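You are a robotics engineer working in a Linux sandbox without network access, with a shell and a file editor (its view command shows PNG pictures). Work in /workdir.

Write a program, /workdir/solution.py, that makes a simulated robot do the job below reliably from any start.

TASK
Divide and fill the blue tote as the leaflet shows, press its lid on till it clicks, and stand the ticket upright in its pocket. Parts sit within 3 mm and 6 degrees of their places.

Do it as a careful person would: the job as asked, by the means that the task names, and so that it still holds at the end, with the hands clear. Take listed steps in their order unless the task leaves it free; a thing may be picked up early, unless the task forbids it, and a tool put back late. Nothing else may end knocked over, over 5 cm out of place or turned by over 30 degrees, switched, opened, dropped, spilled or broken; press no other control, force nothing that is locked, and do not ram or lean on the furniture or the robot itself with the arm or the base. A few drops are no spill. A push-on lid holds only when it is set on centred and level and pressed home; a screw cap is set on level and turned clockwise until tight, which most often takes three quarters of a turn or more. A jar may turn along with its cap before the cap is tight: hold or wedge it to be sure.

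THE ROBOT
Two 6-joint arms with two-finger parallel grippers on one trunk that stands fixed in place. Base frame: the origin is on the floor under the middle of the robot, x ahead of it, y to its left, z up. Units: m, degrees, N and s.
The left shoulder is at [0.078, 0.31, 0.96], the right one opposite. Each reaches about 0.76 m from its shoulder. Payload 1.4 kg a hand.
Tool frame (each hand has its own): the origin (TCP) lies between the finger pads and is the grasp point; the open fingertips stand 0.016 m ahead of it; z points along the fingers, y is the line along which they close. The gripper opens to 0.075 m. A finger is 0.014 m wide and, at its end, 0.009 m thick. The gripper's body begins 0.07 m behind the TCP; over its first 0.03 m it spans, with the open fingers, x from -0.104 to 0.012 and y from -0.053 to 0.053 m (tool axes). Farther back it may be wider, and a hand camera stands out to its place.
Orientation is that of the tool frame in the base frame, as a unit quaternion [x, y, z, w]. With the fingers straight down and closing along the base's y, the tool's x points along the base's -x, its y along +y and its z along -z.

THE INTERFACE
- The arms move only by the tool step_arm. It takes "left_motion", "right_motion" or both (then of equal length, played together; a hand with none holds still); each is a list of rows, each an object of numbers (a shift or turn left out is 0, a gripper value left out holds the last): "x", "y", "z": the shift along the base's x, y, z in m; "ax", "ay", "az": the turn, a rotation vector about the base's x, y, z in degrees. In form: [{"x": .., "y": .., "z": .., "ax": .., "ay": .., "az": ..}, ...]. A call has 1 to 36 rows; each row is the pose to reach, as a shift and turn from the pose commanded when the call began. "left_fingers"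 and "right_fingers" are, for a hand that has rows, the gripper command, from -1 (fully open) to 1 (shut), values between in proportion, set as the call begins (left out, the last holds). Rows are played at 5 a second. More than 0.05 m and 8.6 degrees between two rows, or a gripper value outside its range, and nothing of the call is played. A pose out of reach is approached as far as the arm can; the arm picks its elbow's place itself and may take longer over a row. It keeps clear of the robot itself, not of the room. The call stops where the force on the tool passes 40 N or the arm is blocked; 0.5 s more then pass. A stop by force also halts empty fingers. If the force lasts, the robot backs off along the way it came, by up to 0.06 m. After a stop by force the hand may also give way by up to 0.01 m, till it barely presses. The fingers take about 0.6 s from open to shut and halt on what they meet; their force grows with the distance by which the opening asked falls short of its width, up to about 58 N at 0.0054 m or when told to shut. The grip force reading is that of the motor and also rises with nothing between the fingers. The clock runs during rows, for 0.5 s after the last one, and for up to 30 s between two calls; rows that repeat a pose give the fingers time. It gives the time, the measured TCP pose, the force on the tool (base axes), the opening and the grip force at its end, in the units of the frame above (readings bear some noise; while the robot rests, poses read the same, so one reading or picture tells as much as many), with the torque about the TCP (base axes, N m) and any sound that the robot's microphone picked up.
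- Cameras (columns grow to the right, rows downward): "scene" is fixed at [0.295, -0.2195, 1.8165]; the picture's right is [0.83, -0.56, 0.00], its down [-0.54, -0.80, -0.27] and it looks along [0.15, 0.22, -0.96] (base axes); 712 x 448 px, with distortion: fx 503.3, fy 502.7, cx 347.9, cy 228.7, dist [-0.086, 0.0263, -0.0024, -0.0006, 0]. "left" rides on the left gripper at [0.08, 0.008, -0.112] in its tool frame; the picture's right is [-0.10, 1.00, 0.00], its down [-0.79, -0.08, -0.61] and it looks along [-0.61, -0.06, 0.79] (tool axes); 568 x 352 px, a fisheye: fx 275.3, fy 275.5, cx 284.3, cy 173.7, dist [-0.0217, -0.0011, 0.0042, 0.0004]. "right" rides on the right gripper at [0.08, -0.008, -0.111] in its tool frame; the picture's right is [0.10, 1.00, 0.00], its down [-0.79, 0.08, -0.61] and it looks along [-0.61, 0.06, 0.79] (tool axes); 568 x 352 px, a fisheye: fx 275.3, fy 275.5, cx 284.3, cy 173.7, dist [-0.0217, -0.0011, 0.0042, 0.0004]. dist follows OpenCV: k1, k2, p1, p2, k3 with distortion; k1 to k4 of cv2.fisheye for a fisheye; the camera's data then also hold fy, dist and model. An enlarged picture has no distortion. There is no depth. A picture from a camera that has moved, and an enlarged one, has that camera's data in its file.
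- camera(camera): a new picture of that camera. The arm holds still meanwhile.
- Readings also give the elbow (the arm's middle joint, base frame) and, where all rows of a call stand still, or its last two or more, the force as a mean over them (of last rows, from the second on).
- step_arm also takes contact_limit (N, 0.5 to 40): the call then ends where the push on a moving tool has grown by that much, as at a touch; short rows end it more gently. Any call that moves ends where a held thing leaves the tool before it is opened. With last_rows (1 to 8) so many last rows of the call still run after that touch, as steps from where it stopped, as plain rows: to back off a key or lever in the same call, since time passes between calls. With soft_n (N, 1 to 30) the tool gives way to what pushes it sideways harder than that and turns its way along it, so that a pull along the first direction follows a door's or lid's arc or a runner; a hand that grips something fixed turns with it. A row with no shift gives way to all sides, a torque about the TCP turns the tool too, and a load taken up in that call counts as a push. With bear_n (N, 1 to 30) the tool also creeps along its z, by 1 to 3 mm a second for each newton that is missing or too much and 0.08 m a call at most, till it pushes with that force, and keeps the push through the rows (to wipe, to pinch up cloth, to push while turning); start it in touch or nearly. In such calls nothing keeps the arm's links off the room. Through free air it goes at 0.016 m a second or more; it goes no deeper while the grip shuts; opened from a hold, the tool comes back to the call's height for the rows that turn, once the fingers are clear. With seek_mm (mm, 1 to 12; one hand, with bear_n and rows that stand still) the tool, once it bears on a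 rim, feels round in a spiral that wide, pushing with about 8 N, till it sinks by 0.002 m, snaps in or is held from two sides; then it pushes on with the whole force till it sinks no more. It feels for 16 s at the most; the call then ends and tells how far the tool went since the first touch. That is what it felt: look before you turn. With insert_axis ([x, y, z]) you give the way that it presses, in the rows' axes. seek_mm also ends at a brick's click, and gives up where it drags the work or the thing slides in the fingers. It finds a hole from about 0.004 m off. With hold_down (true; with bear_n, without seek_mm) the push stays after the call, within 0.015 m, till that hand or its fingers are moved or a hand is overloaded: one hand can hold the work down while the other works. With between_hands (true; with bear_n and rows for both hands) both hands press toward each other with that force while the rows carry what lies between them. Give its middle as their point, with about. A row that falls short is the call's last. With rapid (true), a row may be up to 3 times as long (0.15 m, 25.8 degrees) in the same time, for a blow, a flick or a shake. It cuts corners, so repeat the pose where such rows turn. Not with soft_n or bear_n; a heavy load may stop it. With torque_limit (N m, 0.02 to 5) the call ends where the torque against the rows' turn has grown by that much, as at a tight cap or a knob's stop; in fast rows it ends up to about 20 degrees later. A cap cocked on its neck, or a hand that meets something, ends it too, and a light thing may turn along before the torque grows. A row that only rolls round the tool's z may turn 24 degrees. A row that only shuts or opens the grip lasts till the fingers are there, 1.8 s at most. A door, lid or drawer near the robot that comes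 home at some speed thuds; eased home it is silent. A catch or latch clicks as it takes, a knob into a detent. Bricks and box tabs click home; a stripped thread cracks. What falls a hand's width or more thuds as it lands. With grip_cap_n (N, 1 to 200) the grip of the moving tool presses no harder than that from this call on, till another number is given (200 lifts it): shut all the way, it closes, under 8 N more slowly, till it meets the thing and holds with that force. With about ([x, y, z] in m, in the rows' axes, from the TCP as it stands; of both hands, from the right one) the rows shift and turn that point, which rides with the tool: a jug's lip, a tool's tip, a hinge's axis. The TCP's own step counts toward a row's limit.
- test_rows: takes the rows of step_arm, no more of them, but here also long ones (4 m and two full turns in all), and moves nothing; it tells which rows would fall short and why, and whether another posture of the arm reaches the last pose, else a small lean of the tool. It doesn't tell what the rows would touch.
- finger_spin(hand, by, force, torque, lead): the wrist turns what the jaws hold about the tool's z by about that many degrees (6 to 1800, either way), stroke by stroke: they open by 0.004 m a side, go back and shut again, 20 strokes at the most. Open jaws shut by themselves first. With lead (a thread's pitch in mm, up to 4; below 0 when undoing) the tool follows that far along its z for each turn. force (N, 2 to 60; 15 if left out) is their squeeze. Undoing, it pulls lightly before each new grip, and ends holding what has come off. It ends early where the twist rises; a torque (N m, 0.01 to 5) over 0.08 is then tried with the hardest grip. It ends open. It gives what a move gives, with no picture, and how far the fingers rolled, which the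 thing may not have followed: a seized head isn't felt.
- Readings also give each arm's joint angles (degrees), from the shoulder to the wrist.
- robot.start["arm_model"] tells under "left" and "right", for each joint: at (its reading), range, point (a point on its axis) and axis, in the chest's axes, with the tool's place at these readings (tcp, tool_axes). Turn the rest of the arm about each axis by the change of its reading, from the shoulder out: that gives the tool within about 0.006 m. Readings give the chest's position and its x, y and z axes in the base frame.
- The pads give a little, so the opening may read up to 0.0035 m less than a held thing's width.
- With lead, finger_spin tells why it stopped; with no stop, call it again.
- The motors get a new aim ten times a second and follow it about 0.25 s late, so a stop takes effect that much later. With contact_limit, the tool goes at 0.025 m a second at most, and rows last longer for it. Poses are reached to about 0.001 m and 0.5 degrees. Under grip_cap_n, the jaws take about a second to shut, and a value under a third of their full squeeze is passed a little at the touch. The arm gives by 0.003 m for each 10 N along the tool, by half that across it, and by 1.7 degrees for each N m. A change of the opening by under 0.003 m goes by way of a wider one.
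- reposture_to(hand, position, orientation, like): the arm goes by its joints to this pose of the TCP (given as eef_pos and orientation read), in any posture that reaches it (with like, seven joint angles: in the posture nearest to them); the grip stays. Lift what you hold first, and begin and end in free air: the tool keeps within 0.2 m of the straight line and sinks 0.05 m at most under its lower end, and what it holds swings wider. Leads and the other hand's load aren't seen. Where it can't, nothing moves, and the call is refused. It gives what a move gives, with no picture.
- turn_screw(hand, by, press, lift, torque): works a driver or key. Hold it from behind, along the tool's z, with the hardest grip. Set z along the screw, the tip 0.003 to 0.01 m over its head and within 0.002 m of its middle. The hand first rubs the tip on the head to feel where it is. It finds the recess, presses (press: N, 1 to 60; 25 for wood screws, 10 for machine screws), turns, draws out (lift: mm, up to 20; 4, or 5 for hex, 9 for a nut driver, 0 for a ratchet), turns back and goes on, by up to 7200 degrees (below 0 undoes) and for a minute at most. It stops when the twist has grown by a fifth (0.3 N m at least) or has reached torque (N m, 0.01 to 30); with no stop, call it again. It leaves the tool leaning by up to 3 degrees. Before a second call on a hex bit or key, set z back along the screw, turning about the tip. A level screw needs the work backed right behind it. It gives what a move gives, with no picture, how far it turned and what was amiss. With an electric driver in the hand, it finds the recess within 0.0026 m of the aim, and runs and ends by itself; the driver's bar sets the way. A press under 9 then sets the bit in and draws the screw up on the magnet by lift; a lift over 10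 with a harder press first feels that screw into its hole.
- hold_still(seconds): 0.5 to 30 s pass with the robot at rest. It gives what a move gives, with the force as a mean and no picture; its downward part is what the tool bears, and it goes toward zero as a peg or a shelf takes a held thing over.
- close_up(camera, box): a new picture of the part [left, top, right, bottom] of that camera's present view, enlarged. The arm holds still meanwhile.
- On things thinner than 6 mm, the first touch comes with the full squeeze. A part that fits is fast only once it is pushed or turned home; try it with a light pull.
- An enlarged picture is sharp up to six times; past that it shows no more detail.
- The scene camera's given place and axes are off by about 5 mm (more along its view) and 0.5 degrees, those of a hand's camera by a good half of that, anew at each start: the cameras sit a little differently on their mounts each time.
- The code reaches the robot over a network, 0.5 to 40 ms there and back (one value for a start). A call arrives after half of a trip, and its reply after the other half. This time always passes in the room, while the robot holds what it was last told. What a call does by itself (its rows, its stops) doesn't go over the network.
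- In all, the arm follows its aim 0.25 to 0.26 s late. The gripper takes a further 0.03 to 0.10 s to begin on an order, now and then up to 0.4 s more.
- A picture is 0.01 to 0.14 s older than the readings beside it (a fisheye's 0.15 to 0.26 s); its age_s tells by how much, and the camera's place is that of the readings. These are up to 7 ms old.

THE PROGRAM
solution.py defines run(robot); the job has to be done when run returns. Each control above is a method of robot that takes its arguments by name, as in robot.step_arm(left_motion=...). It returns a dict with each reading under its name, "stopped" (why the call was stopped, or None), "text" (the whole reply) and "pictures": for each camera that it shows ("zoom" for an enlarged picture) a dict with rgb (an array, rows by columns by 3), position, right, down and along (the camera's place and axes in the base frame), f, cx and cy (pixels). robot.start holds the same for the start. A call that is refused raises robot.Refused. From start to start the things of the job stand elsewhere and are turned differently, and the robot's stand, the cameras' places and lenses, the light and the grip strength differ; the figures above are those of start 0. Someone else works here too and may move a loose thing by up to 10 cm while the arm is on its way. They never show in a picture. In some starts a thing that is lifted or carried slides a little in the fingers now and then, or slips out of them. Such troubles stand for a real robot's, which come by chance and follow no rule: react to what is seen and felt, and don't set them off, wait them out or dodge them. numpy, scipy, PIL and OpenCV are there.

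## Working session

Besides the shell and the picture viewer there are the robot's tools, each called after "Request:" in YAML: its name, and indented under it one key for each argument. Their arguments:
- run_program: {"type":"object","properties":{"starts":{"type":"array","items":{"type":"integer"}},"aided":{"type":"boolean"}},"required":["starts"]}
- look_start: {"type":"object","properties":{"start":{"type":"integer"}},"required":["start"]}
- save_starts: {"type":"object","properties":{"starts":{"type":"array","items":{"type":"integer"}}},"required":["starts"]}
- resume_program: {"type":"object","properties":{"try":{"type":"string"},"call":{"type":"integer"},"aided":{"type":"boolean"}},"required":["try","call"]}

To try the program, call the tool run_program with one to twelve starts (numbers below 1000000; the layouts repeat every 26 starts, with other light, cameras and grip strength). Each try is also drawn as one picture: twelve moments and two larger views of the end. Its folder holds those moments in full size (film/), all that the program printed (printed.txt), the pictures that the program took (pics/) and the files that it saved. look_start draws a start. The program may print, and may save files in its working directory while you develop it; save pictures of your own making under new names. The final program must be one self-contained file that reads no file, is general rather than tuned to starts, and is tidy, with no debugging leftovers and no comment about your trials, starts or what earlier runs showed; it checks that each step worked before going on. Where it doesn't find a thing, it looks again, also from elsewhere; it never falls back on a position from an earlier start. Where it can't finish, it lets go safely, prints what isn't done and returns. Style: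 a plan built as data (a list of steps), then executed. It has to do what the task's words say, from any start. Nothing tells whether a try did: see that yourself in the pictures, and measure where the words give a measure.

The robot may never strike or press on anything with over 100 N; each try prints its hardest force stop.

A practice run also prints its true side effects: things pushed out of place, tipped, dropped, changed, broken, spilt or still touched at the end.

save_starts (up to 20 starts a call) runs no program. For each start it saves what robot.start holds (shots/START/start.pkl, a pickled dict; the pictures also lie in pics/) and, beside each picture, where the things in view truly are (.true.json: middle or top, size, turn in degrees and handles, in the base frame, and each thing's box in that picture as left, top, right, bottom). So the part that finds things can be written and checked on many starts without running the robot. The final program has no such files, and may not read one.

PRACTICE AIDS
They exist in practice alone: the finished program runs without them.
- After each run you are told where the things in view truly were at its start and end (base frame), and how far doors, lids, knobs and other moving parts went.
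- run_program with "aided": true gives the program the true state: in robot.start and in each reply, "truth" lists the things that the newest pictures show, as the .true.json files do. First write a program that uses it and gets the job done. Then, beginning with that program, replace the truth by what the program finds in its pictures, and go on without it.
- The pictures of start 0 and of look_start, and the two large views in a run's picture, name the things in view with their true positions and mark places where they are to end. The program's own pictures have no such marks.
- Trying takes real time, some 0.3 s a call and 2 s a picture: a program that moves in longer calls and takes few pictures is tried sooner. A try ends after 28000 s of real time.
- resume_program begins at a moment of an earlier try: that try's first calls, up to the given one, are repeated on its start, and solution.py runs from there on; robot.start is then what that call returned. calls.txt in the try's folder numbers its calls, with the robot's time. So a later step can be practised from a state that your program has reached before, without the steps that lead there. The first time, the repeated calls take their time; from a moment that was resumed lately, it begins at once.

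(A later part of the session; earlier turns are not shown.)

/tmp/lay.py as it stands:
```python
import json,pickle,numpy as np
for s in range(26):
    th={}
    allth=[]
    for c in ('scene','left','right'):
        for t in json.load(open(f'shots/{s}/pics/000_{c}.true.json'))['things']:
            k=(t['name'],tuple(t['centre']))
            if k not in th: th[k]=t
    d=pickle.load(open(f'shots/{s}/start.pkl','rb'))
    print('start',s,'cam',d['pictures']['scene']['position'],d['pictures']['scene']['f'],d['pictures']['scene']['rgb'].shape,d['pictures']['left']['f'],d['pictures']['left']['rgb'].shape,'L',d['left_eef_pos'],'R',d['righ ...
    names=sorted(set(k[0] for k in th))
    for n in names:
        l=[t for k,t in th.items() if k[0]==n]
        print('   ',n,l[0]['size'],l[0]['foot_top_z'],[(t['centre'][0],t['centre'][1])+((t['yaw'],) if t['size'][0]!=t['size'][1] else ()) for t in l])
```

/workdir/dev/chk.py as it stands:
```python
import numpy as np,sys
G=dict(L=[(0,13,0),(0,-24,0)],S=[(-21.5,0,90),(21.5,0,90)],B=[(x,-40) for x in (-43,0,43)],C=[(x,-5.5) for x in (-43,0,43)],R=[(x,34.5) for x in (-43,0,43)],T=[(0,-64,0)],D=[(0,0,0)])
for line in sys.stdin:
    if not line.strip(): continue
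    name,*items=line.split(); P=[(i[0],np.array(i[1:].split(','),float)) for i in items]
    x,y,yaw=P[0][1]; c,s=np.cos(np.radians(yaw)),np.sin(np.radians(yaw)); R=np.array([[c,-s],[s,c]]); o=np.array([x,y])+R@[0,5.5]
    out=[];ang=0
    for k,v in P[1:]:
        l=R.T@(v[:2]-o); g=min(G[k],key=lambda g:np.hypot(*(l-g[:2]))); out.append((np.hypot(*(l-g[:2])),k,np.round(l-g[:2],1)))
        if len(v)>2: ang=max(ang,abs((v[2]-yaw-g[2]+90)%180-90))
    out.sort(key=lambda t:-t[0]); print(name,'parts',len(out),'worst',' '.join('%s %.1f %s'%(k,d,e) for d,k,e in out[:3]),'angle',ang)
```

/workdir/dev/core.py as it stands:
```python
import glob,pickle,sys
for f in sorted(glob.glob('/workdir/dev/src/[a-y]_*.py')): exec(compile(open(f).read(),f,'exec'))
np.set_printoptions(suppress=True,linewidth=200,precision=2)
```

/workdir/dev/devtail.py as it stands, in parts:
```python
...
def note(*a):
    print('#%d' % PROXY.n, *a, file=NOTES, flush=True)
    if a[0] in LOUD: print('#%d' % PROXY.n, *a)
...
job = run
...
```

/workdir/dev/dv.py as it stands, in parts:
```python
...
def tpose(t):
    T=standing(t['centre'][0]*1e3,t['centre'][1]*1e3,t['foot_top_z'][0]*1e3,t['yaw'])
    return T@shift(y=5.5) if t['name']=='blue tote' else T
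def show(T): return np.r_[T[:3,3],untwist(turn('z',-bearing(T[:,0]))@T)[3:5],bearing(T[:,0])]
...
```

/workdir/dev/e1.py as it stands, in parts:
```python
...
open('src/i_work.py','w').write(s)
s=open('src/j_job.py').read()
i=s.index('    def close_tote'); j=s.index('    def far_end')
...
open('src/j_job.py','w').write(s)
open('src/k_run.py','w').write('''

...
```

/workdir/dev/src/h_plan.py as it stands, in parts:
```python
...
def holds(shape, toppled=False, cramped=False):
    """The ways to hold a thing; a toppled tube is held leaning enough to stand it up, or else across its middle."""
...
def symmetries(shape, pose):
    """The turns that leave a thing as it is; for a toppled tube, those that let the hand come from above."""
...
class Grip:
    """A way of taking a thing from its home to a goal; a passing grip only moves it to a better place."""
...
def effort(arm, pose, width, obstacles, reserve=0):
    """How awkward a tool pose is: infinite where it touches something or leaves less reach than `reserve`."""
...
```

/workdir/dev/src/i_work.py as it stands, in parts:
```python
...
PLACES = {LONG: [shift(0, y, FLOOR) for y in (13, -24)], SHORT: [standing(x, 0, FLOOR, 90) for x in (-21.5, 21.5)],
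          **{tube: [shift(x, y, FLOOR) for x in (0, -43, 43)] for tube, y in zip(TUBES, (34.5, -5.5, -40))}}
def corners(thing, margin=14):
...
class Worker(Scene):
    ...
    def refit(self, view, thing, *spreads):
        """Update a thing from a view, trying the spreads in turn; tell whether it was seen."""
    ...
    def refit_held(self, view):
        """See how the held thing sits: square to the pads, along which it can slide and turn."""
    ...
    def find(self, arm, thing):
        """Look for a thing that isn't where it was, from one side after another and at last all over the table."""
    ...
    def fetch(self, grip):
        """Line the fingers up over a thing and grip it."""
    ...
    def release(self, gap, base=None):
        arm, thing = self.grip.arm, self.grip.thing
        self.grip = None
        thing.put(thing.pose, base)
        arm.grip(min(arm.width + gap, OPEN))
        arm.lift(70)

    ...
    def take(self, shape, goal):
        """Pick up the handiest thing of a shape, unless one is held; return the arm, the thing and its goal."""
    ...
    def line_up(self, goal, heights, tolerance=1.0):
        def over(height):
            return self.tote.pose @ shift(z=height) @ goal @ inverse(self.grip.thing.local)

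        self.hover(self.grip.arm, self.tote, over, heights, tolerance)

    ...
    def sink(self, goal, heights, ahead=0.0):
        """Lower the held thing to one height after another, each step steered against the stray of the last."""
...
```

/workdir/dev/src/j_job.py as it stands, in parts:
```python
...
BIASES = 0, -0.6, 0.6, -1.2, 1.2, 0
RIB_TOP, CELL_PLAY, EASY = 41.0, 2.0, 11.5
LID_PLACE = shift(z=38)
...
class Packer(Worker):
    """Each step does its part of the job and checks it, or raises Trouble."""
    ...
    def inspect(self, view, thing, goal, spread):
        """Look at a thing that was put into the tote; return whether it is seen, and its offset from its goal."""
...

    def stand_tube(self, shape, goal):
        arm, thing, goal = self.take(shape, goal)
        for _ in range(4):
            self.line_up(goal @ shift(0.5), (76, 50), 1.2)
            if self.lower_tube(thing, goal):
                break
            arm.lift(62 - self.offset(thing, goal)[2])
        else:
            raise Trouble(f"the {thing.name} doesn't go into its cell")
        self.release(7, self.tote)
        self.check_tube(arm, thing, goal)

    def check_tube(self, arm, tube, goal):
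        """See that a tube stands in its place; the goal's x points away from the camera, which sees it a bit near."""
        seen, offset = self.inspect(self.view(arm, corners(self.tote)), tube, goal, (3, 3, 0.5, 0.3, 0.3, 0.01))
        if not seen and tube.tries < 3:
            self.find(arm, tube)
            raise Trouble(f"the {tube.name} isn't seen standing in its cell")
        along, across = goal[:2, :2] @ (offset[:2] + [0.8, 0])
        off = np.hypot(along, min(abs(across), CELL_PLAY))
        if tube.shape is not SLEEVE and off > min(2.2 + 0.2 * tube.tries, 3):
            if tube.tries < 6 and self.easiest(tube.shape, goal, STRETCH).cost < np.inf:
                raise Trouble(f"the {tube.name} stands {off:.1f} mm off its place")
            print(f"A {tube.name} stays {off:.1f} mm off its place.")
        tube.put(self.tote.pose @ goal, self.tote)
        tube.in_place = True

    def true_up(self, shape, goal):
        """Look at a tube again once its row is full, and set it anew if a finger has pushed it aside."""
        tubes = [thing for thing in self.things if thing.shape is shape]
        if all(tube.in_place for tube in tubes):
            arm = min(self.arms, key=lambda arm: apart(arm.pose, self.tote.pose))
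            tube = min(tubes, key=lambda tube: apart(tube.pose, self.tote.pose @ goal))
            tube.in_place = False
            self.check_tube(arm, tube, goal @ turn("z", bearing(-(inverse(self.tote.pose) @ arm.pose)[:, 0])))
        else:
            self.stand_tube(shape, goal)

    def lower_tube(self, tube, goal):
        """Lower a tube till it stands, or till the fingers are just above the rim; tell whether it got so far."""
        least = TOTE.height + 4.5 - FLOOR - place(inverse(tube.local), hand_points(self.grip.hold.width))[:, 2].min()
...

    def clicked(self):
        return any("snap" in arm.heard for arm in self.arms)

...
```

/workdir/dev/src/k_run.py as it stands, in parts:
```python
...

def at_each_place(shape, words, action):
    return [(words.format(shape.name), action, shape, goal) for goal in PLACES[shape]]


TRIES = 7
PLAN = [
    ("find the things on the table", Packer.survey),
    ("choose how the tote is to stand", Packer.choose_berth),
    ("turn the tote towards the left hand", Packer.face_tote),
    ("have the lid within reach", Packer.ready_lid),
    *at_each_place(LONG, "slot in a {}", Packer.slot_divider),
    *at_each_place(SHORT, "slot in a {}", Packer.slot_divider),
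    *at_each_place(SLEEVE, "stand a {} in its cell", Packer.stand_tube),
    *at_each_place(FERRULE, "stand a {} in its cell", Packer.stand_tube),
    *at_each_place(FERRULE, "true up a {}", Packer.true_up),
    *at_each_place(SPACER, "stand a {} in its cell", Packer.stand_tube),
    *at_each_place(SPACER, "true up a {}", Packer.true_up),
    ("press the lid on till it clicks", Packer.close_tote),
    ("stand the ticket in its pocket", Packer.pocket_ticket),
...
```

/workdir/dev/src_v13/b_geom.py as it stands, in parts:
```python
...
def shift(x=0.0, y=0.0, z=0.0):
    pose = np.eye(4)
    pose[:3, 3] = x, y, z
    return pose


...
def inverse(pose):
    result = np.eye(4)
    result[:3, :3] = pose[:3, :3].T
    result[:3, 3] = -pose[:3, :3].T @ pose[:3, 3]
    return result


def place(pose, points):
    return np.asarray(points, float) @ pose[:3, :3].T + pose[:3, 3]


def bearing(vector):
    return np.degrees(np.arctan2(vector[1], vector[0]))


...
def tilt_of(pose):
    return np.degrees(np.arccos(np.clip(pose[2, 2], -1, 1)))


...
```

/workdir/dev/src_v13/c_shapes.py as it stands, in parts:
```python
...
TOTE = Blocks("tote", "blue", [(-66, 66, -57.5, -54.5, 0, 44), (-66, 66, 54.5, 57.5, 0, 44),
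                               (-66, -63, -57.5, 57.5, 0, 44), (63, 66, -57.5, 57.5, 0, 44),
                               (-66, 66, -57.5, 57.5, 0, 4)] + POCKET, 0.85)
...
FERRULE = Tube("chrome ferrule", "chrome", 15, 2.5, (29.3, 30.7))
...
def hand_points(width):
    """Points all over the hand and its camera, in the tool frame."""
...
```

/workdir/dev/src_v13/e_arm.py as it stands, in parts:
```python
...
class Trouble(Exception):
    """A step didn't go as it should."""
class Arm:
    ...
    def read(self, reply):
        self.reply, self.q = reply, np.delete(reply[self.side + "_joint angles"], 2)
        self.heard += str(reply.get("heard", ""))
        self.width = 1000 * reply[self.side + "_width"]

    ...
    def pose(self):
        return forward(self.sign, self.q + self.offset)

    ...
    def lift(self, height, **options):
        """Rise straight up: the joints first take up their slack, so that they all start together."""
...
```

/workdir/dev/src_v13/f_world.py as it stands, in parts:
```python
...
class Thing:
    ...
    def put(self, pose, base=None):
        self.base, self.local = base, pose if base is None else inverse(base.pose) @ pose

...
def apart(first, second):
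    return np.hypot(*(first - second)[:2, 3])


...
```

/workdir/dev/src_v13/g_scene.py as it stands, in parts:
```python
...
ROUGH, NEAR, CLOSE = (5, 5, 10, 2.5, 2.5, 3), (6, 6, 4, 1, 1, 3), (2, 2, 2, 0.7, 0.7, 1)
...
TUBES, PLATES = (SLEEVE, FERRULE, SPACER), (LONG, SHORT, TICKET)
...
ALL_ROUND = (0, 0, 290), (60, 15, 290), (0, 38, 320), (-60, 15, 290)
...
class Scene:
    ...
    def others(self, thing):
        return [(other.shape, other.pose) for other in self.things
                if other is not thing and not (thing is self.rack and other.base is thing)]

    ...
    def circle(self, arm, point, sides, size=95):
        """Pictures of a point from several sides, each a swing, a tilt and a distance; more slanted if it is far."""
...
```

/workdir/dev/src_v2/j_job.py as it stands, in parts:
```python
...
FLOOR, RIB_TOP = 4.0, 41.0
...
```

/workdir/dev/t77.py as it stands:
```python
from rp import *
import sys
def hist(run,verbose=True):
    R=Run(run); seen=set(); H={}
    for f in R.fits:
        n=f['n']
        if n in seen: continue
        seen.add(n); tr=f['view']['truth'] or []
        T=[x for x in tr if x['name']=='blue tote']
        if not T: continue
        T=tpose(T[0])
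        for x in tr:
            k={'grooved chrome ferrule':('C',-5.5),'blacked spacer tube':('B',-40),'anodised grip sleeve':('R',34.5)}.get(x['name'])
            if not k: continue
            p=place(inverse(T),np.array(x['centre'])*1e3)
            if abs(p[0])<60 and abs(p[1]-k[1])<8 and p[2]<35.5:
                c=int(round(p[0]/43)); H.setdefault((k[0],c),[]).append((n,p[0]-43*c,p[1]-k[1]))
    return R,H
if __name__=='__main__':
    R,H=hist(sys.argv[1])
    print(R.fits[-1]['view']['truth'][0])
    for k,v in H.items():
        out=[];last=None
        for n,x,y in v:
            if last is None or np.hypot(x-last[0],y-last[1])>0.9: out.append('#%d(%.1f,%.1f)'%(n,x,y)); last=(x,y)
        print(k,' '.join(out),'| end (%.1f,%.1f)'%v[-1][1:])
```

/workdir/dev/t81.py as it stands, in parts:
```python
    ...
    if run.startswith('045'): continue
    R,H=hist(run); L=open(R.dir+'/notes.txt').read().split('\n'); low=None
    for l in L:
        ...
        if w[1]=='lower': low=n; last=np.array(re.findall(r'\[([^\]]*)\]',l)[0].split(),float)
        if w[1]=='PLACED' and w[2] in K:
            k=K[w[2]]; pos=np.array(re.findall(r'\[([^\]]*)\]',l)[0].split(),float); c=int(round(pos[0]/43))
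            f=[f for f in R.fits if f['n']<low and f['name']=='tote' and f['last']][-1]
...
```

View /tmp/m.png

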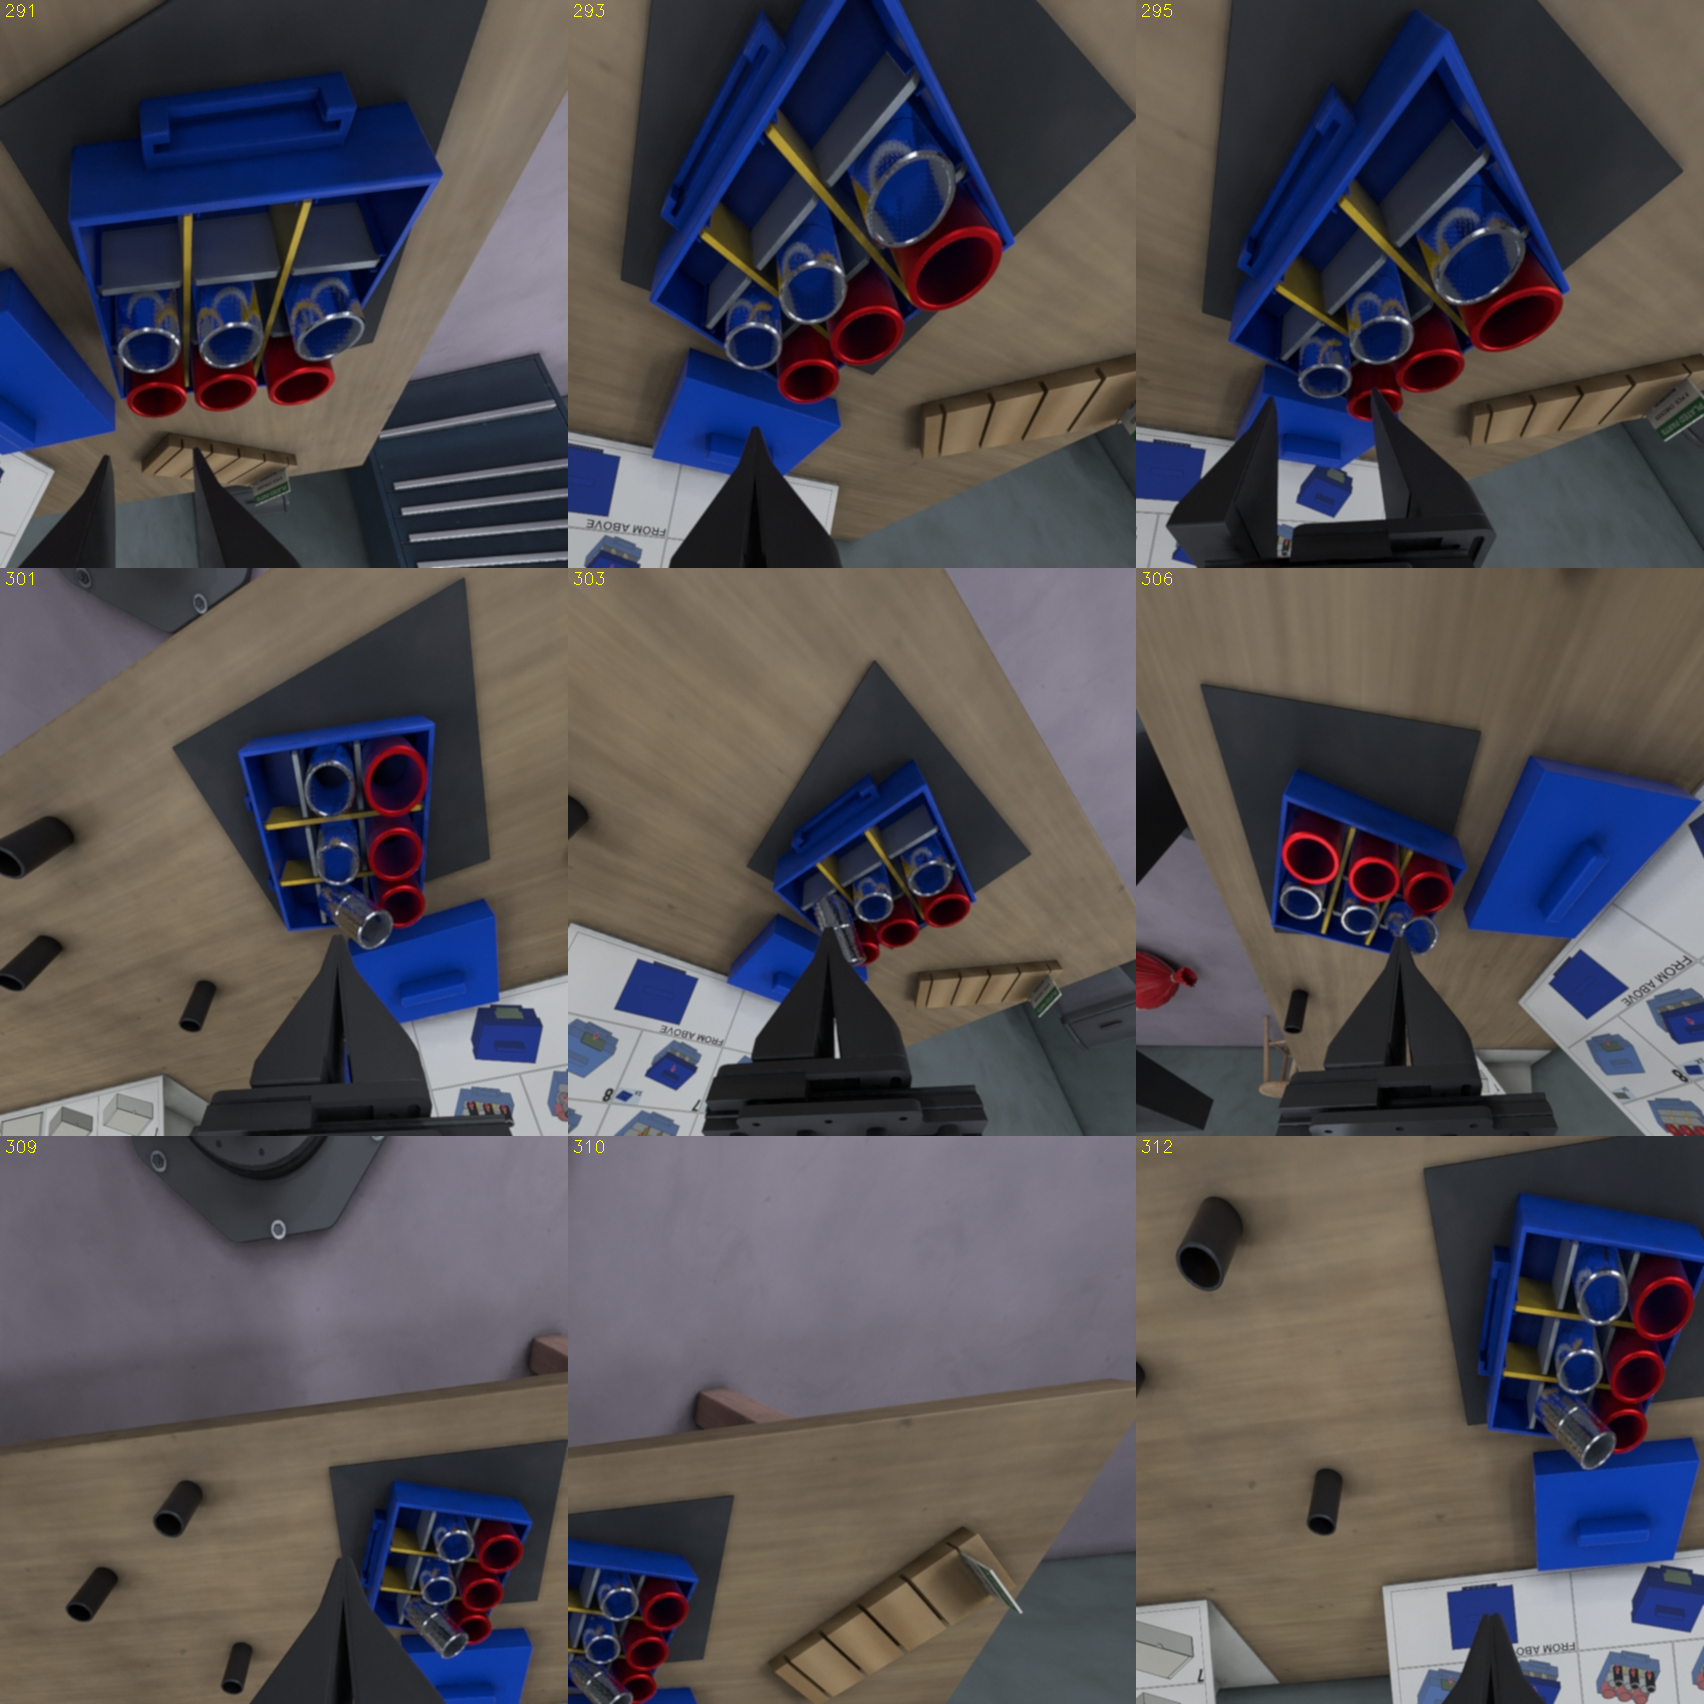

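```bash
cd /workdir/dev; grep -n "def search_toppled" -A32 src/d_vision.py; grep -n "def fit" -A48 src/d_vision.py | head -90; grep -h -E "DROP|FOUND" ../runs/0[34]*/notes.txt | grep -A1 DROP | grep -v '^--' | cut -c1-130 | tail -70
```

```text
132:    def search_toppled(self, tube, offset, floor, area, count):
133-        """Likely places of a tube that lies or leans, from the two lines and two arcs that bound it."""
134-        grid = self.lattice(area, floor + place(offset, [0, 0, 30])[2], 3)
135-        like = likeness(tube.colour.replace("chrome", "steel"), self.sample(self.rgb, self.project(grid)[0]))
136-        likely = self.shows(grid) & (cv2.dilate(like, None) > 0.4)
137-        middles = np.resize(grid[likely], (likely.sum() // 100 + 1, 100, 3))
138-        sight, yaws = self.eye[:3, 3] - middles, np.arange(0, 180 if tilt_of(offset) > 80 else 360, 12)
139-        totals = np.zeros((len(yaws),) + likely.shape, np.float32)
140-        for total, yaw in zip(totals, yaws):
141-            axis = (turn("z", yaw) @ offset)[:3, 2]
142-            side = np.cross(axis, sight)
143-            side /= np.linalg.norm(side, axis=2, keepdims=True)
144-            front = np.cross(side, axis) * np.sign(sight @ axis)[..., None]
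145-            border = [(along * axis + sign * tube.radius * side, sign * side)
146-                      for along in (-20, 0, 20) for sign in (-1, 1)]
147-            for end, across in itertools.product((-1, 1), (-0.5, 0.5)):
148-                spoke = across * side - 0.87 * end * front
149-                border.append((30 * end * axis + tube.radius * spoke, 0.6 * (end * axis + spoke)))
150-            for point, outward in border:
151-                pixels = [self.project(middles + point + way * outward)[0] for way in (-2.2, 2.2)]
152-                rgb = np.stack([self.sample(self.rgb, at) for at in pixels])
153-                strength = edge_strength(np.linalg.norm(rgb[0] - rgb[1], axis=2) / 2, *likeness(tube.colour, rgb))
154-                strength[self.sample(self.free, pixels[0], cv2.INTER_NEAREST) == 0] = 0.15
155-                total[likely] += strength.ravel()[:likely.sum()] / len(border)
156-        return peaks(totals, grid, floor, yaws, count)
157-
158-    def contour(self, group, pose, others, grazing=0):
159-        """The visible contour of a group: pixels, normals, colours and how the pose moves them."""
160-        eye = self.eye[:3, 3]
161-        bodies = [(shape, pose @ offset) for shape, offset in group] + list(others)
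162-        parts, colours = [], []
163-        for index, (shape, at) in enumerate(bodies[:len(group)]):
164-            points, along, outward = shape.outline(place(inverse(at), eye), grazing)
212:    def fit(self, group, guess, spread, others=()):
213-        """Match a group to the picture; a blue wall seen at a flat angle may mirror the table and not show."""
214-        def likelihood(match):
215-            return match.merit - 0.02 * np.square(untwist(inverse(guess) @ match.pose) / spread).sum()
216-
217-        grazings = (0, 0.2) if group[0][0].colour == "blue" else (0,)
218-        return max((self.match(group, guess, spread, others, grazing) for grazing in grazings), key=likelihood)
219-
220:    def fit_end(self, divider, pose):
221-        """How a divider that is held edge-on has slid along the pads and turned about them."""
222-        pads = shift(z=divider.height - 6)
223-        spreads = [(1.5 * scale, 0.02, 0.1, 0.02, 2.5 * scale, 0.02) for scale in (1, 3)]
224-        matches = [self.fit([(End(divider), inverse(pads))], pose @ pads, spread) for spread in spreads]
225-        return next((match for match in matches if match.score > 0.7), matches[0]).pose @ inverse(pads)
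226-
227-    def match(self, group, guess, spread, others, grazing):
228-        """Lay a group's contour on the picture's edges, from a guess with the given standard deviations."""
229-        random = np.random.default_rng(0)
230-        pose, prior = guess, np.diag(1 / np.square(np.array(spread, float)))
231-        scatter = np.linalg.inv(prior)
232-        for stage in range(4):
233-            pixels, normal, colours, slope, depth = self.contour(group, pose, others, grazing)
234-            if len(pixels) < 20:
235-                return Match(guess, prior, 0.0, len(pixels))
236-            blur = np.sqrt(((slope @ scatter) * slope).sum(1))
237-            offsets, strengths = self.edges(pixels, normal, colours, int(np.clip(2.5 * np.percentile(blur, 90), 4, 90)))
238-            away = untwist(inverse(guess) @ pose)
239-            change = np.zeros(6)
240-            if stage < 2:
241-                some = slice(None, None, len(pixels) // 150 + 1)
242-                for _ in range(3):
243-                    width = np.maximum(0.4 * np.sqrt(((slope[some] @ scatter) * slope[some]).sum(1)), 1.2)[:, None]
244-                    trials = np.vstack([change, random.multivariate_normal(change, scatter, 400)])
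245-                    miss = ((trials @ slope[some].T)[..., None] - offsets[some]) / width
246-                    merit = (strengths[some] / (1 + miss**2)).max(2).mean(1)
247-                    merit -= 0.004 * (((trials + away) @ prior) * (trials + away)).sum(1)
248-                    elite = trials[np.argsort(-merit)[:12]]
249-                    scatter = 0.2 * scatter + 0.6 * np.cov(elite.T)
250-                    change = elite[:3].mean(0)
251-            unit = np.maximum(0.25 * self.focal / depth, 0.8)
252-            for width in (3, 2, 1.5, 1, 1) if stage else ():
253-                miss = offsets - (slope @ change)[:, None]
254-                merit = strengths / (1 + (miss / (width * unit[:, None]))**2)**2
255-                pick = np.arange(len(pixels)), merit.argmax(1)
256-                weight = merit[pick] / (1.5 * unit)**2
257-                information = slope.T @ (weight[:, None] * slope) + prior
258-                change += np.linalg.solve(information, slope.T @ (weight * miss[pick]) - prior @ (away + change))
259-            pose = pose @ twist(change)
260-            if stage:
261-                scatter = 9 * np.linalg.inv(information)
262-        return Match(pose, information, float(np.minimum(merit[pick] / 0.4, 1).mean()), len(pixels))
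263-
264-
265-class Match:
266-    """A fitted pose, its information matrix, and the share of its contour points that lie on edges."""
267-
268-    def __init__(self, pose, information, score, points):
#167 DROP red sleeve [ 427.2 -203.2  825.8] [ 175.6 -168.    83.1]
#169 FOUND red sleeve [ 431.4 -198.2  758. ] [ 4.2  5.  18. ] 90 [(0.64, 167)]
#276 DROP chrome ferrule [ 325.  -348.   828.5] [ 184.2 -345.7   82.5]
#283 FOUND chrome ferrule [ 336.4 -324.3  755. ] [11.3 23.6 15. ] 90 [(0.46, 167)]
#194 DROP red sleeve [ 588.4 -243.5  816.1] [ 358.6 -108.5   75.3]
#196 FOUND red sleeve [ 601.3 -355.6  758. ] [  12.9 -112.1   18. ] 90 [(0.66, 167)]
#206 DROP red sleeve [ 308.  -218.1  824.7] [ 120.2 -258.4   82.5]
#208 FOUND red sleeve [ 305.5 -218.7  740. ] [-2.5 -0.7  0. ] 0 [(0.76, 166)]
#139 DROP red sleeve [ 447.1 -176.3  836.8] [ 201.5 -146.2   93.4]
#141 FOUND red sleeve [ 444.5 -176.8  740. ] [-2.6 -0.4  0. ] 0 [(0.71, 165)]
#206 DROP red sleeve [ 311.4 -225.4  841.4] [ 123.9 -271.3  102.6]
#208 FOUND red sleeve [ 305.9 -225.3  740. ] [-5.5  0.1  0. ] 0 [(0.79, 153)]
#249 DROP chrome ferrule [ 383.4 -366.4  839.8] [ 261.1 -341.2   94.7]
#251 FOUND chrome ferrule [ 366.7 -352.   755. ] [-16.7  14.3  15. ] 90 [(0.61, 160), (0.48, 132)]
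#327 DROP chrome ferrule [ 302.9 -306.4  852.2] [ 164.1 -341.6  114.9]
#334 FOUND chrome ferrule [ 217.9 -268.3  755. ] [-85.   38.1  15. ] 90 [(0.48, 160), (0.48, 160)]
#153 DROP red sleeve [337.7 268.7 854.7] [-125.7   78.8  110.6]
#155 FOUND red sleeve [342.4 193.3 758. ] [  4.7 -75.4  18. ] 90 [(0.56, 159)]
#235 DROP red sleeve [315.7 253.2 837.5] [-141.8   54.3   91. ]
#239 FOUND red sleeve [367.4 258.1 758. ] [51.7  4.9 18. ] 90 [(0.74, 107), (0.65, 167)]
#272 DROP chrome ferrule [397.4 -22.8 845.1] [  34.  -173.2  100.5]
#274 FOUND chrome ferrule [405.1 -17.9 755. ] [ 7.7  5.  15. ] 90 [(0.61, 158)]
#348 DROP chrome ferrule [292.  157.3 819.6] [-128.4  -44.5   72. ]
#368 FOUND chrome ferrule [406.3 105.3 800. ] [114.3 -52.   60. ] 90 [(0.6, 160), (0.52, 160)]
#230 DROP chrome ferrule [ 543.  -162.8  818.5] [ 307.3 -232.2   72.4]
#232 FOUND chrome ferrule [ 574.4 -276.2  755. ] [  31.4 -113.5   15. ] 90 [(0.56, 160), (0.54, 141)]
#561 DROP lid [586.2  81.  818.7] [-161.6 -128.2   75.6]
#563 FOUND lid [580.4  83.4 740.9] [-5.8  2.4  0.9] 1 [(0.9, 336)]
#284 DROP chrome ferrule [536.6 -37.8 837.4] [ 121.6 -177.5   93.2]
#286 FOUND chrome ferrule [541.8 -29.4 755. ] [ 5.2  8.4 15. ] 90 [(0.71, 158)]
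#282 DROP chrome ferrule [554.8 -76.1 817. ] [ 254.8 -101.4   75.1]
#284 FOUND chrome ferrule [ 606.6 -120.1  755. ] [ 51.8 -44.   15. ] 90 [(0.83, 158)]
#372 DROP black tube [ 620.2 -205.5  817.5] [ 372.1 -186.3   77.6]
#374 FOUND black tube [ 615.8 -205.9  740. ] [-4.4 -0.4  0. ] 0 [(0.63, 167)]
#411 DROP lid [542.4 137.  821.4] [146.1  83.1  77. ]
#413 FOUND lid [540.4 136.8 741.4] [-1.9 -0.2  1.4] 1 [(0.93, 322)]
#245 DROP chrome ferrule [ 483.1 -252.7  822.4] [-241.7   54.3   78.3]
#252 FOUND chrome ferrule [ 477.5 -253.8  740. ] [-5.6 -1.1  0. ] 0 [(0.51, 165), (0.49, 140), (0.54, 111), (0.78, 153)]
#150 DROP red sleeve [433.7 -18.  827.2] [  72.  -149.2   83.9]
#152 FOUND red sleeve [370.6 -75.8 758. ] [-63.1 -57.8  18. ] 90 [(0.65, 166)]
#384 DROP black tube [ 487.  -173.8  819.7] [ 182.5 -272.8   74.7]
#386 FOUND black tube [ 488.3 -172.5  740. ] [1.3 1.3 0. ] 0 [(0.63, 166)]
#351 DROP black tube [376.1 -71.4 821.4] [ -26.1 -261.7   74.2]
#353 FOUND black tube [371.1 -72.5 740. ] [-5.  -1.1  0. ] 0 [(0.72, 166)]
#348 DROP black tube [548.6  83.7 854.1] [ 85.3 -91.5 109.6]
#350 FOUND black tube [596.9 -30.  740. ] [  48.3 -113.8    0. ] 0 [(0.78, 167), (0.65, 133), (0.62, 137)]
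#188 DROP red sleeve [531.8  58.5 821. ] [ 154.8 -105.3   77.4]
#237 FOUND tote [475.6 169.  744. ] [-0.9  1.4  1.8] 0 [(0.95, 458)]
#60 DROP lid [651.9 -29.8 830. ] [128.7 156.9  84.4]
#62 FOUND lid [644.2 -31.9 741.7] [-7.7 -2.   1.7] 1 [(0.84, 333), (0.79, 128), (0.73, 132)]
#357 DROP black tube [ 515.7 -444.2  827.5] [ 406.2 -168.2   76.8]
#359 FOUND black tube [ 510.6 -441.1  740. ] [-5.   3.1  0. ] 0 [(0.69, 166)]
#307 DROP black tube [ 521.1 -192.9  822.8] [ 296.3 -305.5   78.9]
#309 FOUND black tube [ 518.6 -198.   740. ] [-2.5 -5.2  0. ] 0 [(0.55, 166)]
#202 DROP red sleeve [ 588.9 -178.2  814.6] [-282.7  234.5   69.5]
#204 FOUND red sleeve [ 534.3 -226.3  758. ] [-54.6 -48.1  18. ] 90 [(0.65, 167)]
#253 DROP chrome ferrule [ 477.7 -206.3  823. ] [ 180.  -370.9   77.2]
#255 FOUND chrome ferrule [ 431.3 -277.3  755. ] [-46.4 -71.   15. ] 90 [(0.62, 158)]
#217 DROP chrome ferrule [330.4  11.  829.7] [-42.3 107.1  85.8]
#221 FOUND chrome ferrule [331.2   6.5 740. ] [ 0.8 -4.5  0. ] 0 [(0.51, 207), (0.7, 197), (0.45, 117)]
#202 DROP red sleeve [542.  -29.2 825.4] [-215.5  -22.3   80.2]
#204 FOUND red sleeve [600.4 -87.6 758. ] [ 58.4 -58.4  18. ] 90 [(0.63, 151)]
#559 DROP lid [545.5 115.1 829.4] [-136.7 -139.    85.6]
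#562 FOUND lid [537.1 114.9 740.8] [-8.4 -0.2  0.8] 1 [(0.9, 325)]
#182 DROP red sleeve [532.4  57.9 822.6] [ 156.2 -107.9   78.8]
#184 FOUND red sleeve [529.3  57.7 740. ] [-3.1 -0.3  0. ] 0 [(0.89, 166)]
#216 DROP red sleeve [ 274.1 -131.1  864.9] [-59.7 166.4 121.6]
#218 FOUND red sleeve [ 261.8 -204.9  758. ] [-12.3 -73.8  18. ] 90 [(0.65, 167)]
#299 DROP chrome ferrule [517.7 174.4 826.8] [ 36.5 -10.   83.6]
#320 FOUND chrome ferrule [505.8 157.5 800. ] [-11.9 -16.9  60. ] 90 [(0.51, 158), (0.47, 153), (0.57, 95), (0.54, 158), (0.54, 15
```

```bash
cd /workdir/dev; sed -i 's/return T@shift(y=5.5)/return T@shift(y=5.25)/' dv.py; sed -i 's/R@\[0,5.5\]/R@[0,5.25]/' chk.py; sed -i "s/        if w\[1\]=='PLACED' and w\[2\] in K:/        if w[1]=='PLACED' and w[2] in K and low and n-low<5 and n0>done:/; s/low=None$/low=None; done=0/" t81.py; sed -i "s/            k=K\[w\[2\]\]; pos/            done=n; k=K[w[2]]; pos/" t81.py;  python3 t81.py '04[0-9]' >/dev/null; python3 - <<'EOF'
import pickle,numpy as np
rows=pickle.load(open('/tmp/t81.pkl','rb'))
np.set_printoptions(precision=2,suppress=True)
for k,px in zip('RCB',(2,5,7.5)):
    rs=[r for r in rows if r['k']==k]
    U=np.array([[np.cos(np.radians(r['head']+180)),np.sin(np.radians(r['head']+180))] for r in rs]); V=U@[[0,1],[-1,0]]
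    S=np.array([r['seen'] for r in rs]); T=np.array([r['true'] for r in rs]); d=T-S
    print(k,len(rs),'bias along',(d*U).sum(1).mean().round(2),(d*U).sum(1).std().round(2),'across',(d*V).sum(1).mean().round(2),(d*V).sum(1).std().round(2),'true mean',T.mean(0),T.std(0),'max',abs(T).max(0))
    E=S+0.8*U; off=np.hypot(*np.minimum(abs(E),[px,2]).T); tr=np.hypot(*T.T)
    print('  trig',[(t,int((off>t).sum()),int(((off>t)&(tr>2.9)).sum())) for t in (2.2,2.4,2.6,2.8)],'true>2.9',(tr>2.9).sum(),'>2.6',(tr>2.6).sum())
    for r,e,t,o in zip(rs,E,T,off):
        if np.hypot(*t)>2.9 or o>2.4: print('    ',r['run'],r['c'],r['side'],r['tilt'],round(r['head']),e,t,round(o,1))
EOF
```

```text
R 106 bias along 0.75 0.79 across -0.12 0.6 true mean [-0.06 -0.48] [1.   1.19] max [2.38 3.04]
  trig [(2.2, 9, 1), (2.4, 3, 0), (2.6, 0, 0), (2.8, 0, 0)] true>2.9 3 >2.6 6
     044_start225 1 r 34 150 [ 2.49 -1.6 ] [ 1.55 -1.06] 2.6
     044_start226 0 r 28 -91 [-1.39  1.6 ] [-1.8  2.7] 2.1
     047_start230 -1 r 46 -135 [-2.14 -1.63] [-0.97 -1.95] 2.6
     047_start234 1 r 22 -135 [-1.53  2.16] [-1.89  1.52] 2.5
     047_start241 0 r 22 90 [ 0.1 -2. ] [-0.41 -3.04] 2.0
     049_start231 1 l 52 -166 [-2.52 -1.1 ] [-1.17 -2.66] 2.3
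C 66 bias along 0.86 0.47 across 0.01 0.38 true mean [ 0.02 -0.04] [0.91 1.18] max [2.3 2.3]
  trig [(2.2, 4, 0), (2.4, 1, 0), (2.6, 0, 0), (2.8, 0, 0)] true>2.9 0 >2.6 2
     047_start234 -1 r 22 -90 [-1.9  1.6] [-1.4   1.66] 2.5
B 87 bias along 0.86 0.54 across 0.04 0.42 true mean [-0.2   0.09] [1.03 1.09] max [2.57 2.6 ]
  trig [(2.2, 5, 3), (2.4, 3, 2), (2.6, 1, 1), (2.8, 1, 1)] true>2.9 3 >2.6 5
     043_start213 1 r 28 -120 [-2.5  -1.81] [-2.57 -1.98] 3.1
     047_start231 1 r 40 -120 [-1.8   1.39] [-2.19  2.2 ] 2.3
     047_start232 0 r 28 -105 [-1.59 -2.43] [-1.89 -2.2 ] 2.6
     049_start206 0 r 28 -105 [-1.69 -1.83] [-1.48 -0.66] 2.5
```

```bash
cd /workdir/dev; python3 - <<'EOF'
from ed import sub
s=open('src/j_job.py').read()
a=s.index('    def stand_tube(self'); b=s.index('    def clicked(self')
s=s[:a]+'''    def stand_tube(self, shape, goal):
        """Stand a tube in a cell, unless one is there already, and see that it is on its place."""
        there = [thing for thing in self.things if thing.shape is shape and thing.base is self.tote
                 and apart(thing.pose, self.tote.pose @ goal) < 12]
        tube = there[0] if there else self.bring_tube(shape, goal)
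        tube.in_place = False
        while (off := self.measure_tube(tube, goal)) > min(2.2 + 0.2 * tube.tries, 3):
            grip = shifting_grip(self.arms, tube, self.tote.pose @ goal, self.others(tube))
            if grip.cost == np.inf or tube.tries > 5:
                print(f"A {tube.name} stays {off:.1f} mm off its place.")
                break
            self.shift_tube(grip, goal @ grip.end)
        tube.put(self.tote.pose @ goal, self.tote)
        tube.in_place = True

    def bring_tube(self, shape, goal):
        arm, tube, goal = self.take(shape, goal)
        for _ in range(4):
            self.line_up(goal @ shift(0.5), (76, 50), 1.2)
            if self.lower_tube(tube, goal, (44, 39, 33, 27, 17)):
                self.release(7, self.tote)
                return tube
            arm.lift(62 - self.offset(tube, goal)[2])
        raise Trouble(f"the {tube.name} doesn't go into its cell")

    def shift_tube(self, grip, goal):
        """Raise a tube within its cell and set it down anew."""
        note("SHIFT", grip.thing.name, grip.arm.side, round(180 - tilt_of(grip.hold.pose)), round(bearing((goal @ grip.hold.pose)[:, 0])), grip.hold.opening, grip.thing.local[:2, 3] - goal[:2, 3])
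        self.fetch(grip)
        grip.passing = False
        grip.arm.lift(33)
        if not self.lower_tube(grip.thing, goal, (29, SECOND_LOOK, 21, 17, 13)):
            raise Trouble(f"the {grip.thing.name} doesn't go down in its cell")
        self.release(7, self.tote)

    def lower_tube(self, tube, goal, heights):
        """Lower a tube till it stands, or till the fingers are just above the rim; tell whether it got so far."""
        least = TOTE.height + 4.5 - FLOOR - place(inverse(tube.local), hand_points(self.grip.hold.width))[:, 2].min()
        if least > 27:
            self.grip.passing = True
            raise Trouble(f"the {tube.name} has swung in the fingers")
        for z, offset in self.sink(goal, np.maximum(heights + (9, 2, -1.5, -2, -3, -4), least), 1.4):
            if z == SECOND_LOOK:
                view = self.view(self.grip.arm, corners(self.tote))
                self.refit_held(view)
                self.refit(view, self.tote, CLOSE)
            elif np.hypot(*offset[:2]) > 7.5:
                return False
            elif z < max(least + 0.1, 0) and offset[2] < max(least + 2, 1) or z < 20 and offset[2] > 33:
                break
        return offset[2] < max(least, 0) + 6

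    def measure_tube(self, tube, goal):
        """How far a tube stands off its place, within the play of its cell; the camera sees it a little too near."""
        arm = min(self.arms, key=lambda arm: apart(arm.pose, self.tote.pose))
        if arm.pose[2, 3] > 930:
            self.circle(arm, self.tote.position, ALL_ROUND[:1])
        seen, offset = self.inspect(self.view(arm, corners(self.tote)), tube, goal, (3, 3, 0.5, 0.3, 0.3, 0.01))
        if not seen and tube.tries < 3:
            self.find(arm, tube)
            raise Trouble(f"the {tube.name} isn't seen standing in its cell")
        play = np.array([20 - tube.shape.radius, 2])
        stray = np.clip(offset[:2] - 0.9 * (inverse(self.tote.pose) @ arm.pose)[:2, 0], -play, play)
        tube.put(self.tote.pose @ goal @ shift(*stray), self.tote)
        return np.hypot(*stray)

'''+s[b:]
s=s.replace('RIB_TOP, CELL_PLAY, EASY = 41.0, 2.0, 11.5','RIB_TOP, SECOND_LOOK, EASY = 41.0, 25, 11.5')
open('src/j_job.py','w').write(s)
open('src/h_plan.py','a').write('''

def shifting_grip(arms, tube, goal, obstacles):
    """The easiest way to shift a tube to a goal in the same cell, without turning it."""
    def cost(arm, hold, way):
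        return (hold.cost + effort(arm, tube.pose @ way @ hold.pose, hold.opening, obstacles)
                + effort(arm, shift(z=2) @ goal @ way @ hold.pose, hold.width + 3, obstacles))

    choices = itertools.product(arms, holds(tube.shape, cramped=True), symmetries(tube.shape, goal))
    return min((Grip(cost(arm, hold, way), arm, tube, hold, way, way) for arm, hold, way in choices),
               key=lambda grip: grip.cost)
''')
s=open('src/k_run.py').read()
a=s.index('def at_each_place'); b=s.index('    ("press the lid on')
s=s[:a]+'''TRIES = 7
PLAN = [
    ("find the things on the table", Packer.survey),
    ("choose how the tote is to stand", Packer.choose_berth),
    ("turn the tote towards the left hand", Packer.face_tote),
    ("have the lid within reach", Packer.ready_lid),
    *[(f"slot in a {shape.name}", Packer.slot_divider, shape, goal)
      for shape in (LONG, SHORT) for goal in PLACES[shape]],
    *[(words.format(shape.name), Packer.stand_tube, shape, goal) for shape in TUBES
      for words in ("stand a {} in its cell", "see that a {} has kept its place") for goal in PLACES[shape]],
'''+s[b:]
open('src/k_run.py','w').write(s)
EOF
head -12 src/k_run.py; python3 --version; grep -n "def shift" -A4 src/b_geom.py
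cat > xc.py <<'EOF'
LOUD=('FOUND','RELAY','DROP','FEW','SHIFT')
_m=Packer.measure_tube; _l=Packer.bring_tube
def bring(self,shape,goal):
    k=[i for i,g in enumerate(PLACES[shape]) if g is goal][0]
    return _l(self,shape,goal)
def measure(self,tube,goal):
    off=_m(self,tube,goal)
    k=[i for i,g in enumerate(PLACES[tube.shape]) if g is goal][0]
    row=all(t.in_place or t is tube for t in self.things if t.shape is tube.shape)
    if row and not hasattr(tube,'forced') and tube.tries>1 and (k==0 or k==1+(tube.shape is FERRULE)):
        tube.forced=True; return 9
    return off
Packer.measure_tube=measure
def main(robot): job(robot)
EOF
sh build.sh xc.py; python3 lint.py | grep -v "unused local"
```

```text
# ---------------------------------------------------------------- the plan and its execution

TRIES = 7
PLAN = [
    ("find the things on the table", Packer.survey),
    ("choose how the tote is to stand", Packer.choose_berth),
    ("turn the tote towards the left hand", Packer.face_tote),
    ("have the lid within reach", Packer.ready_lid),
    *[(f"slot in a {shape.name}", Packer.slot_divider, shape, goal)
      for shape in (LONG, SHORT) for goal in PLACES[shape]],
Python 3.13.15
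3:def shift(x=0.0, y=0.0, z=0.0):
4-    pose = np.eye(4)
5-    pose[:3, 3] = x, y, z
6-    return pose
7-
1898 solution.py
unused globals ['save', 'restore', 'bring']
```

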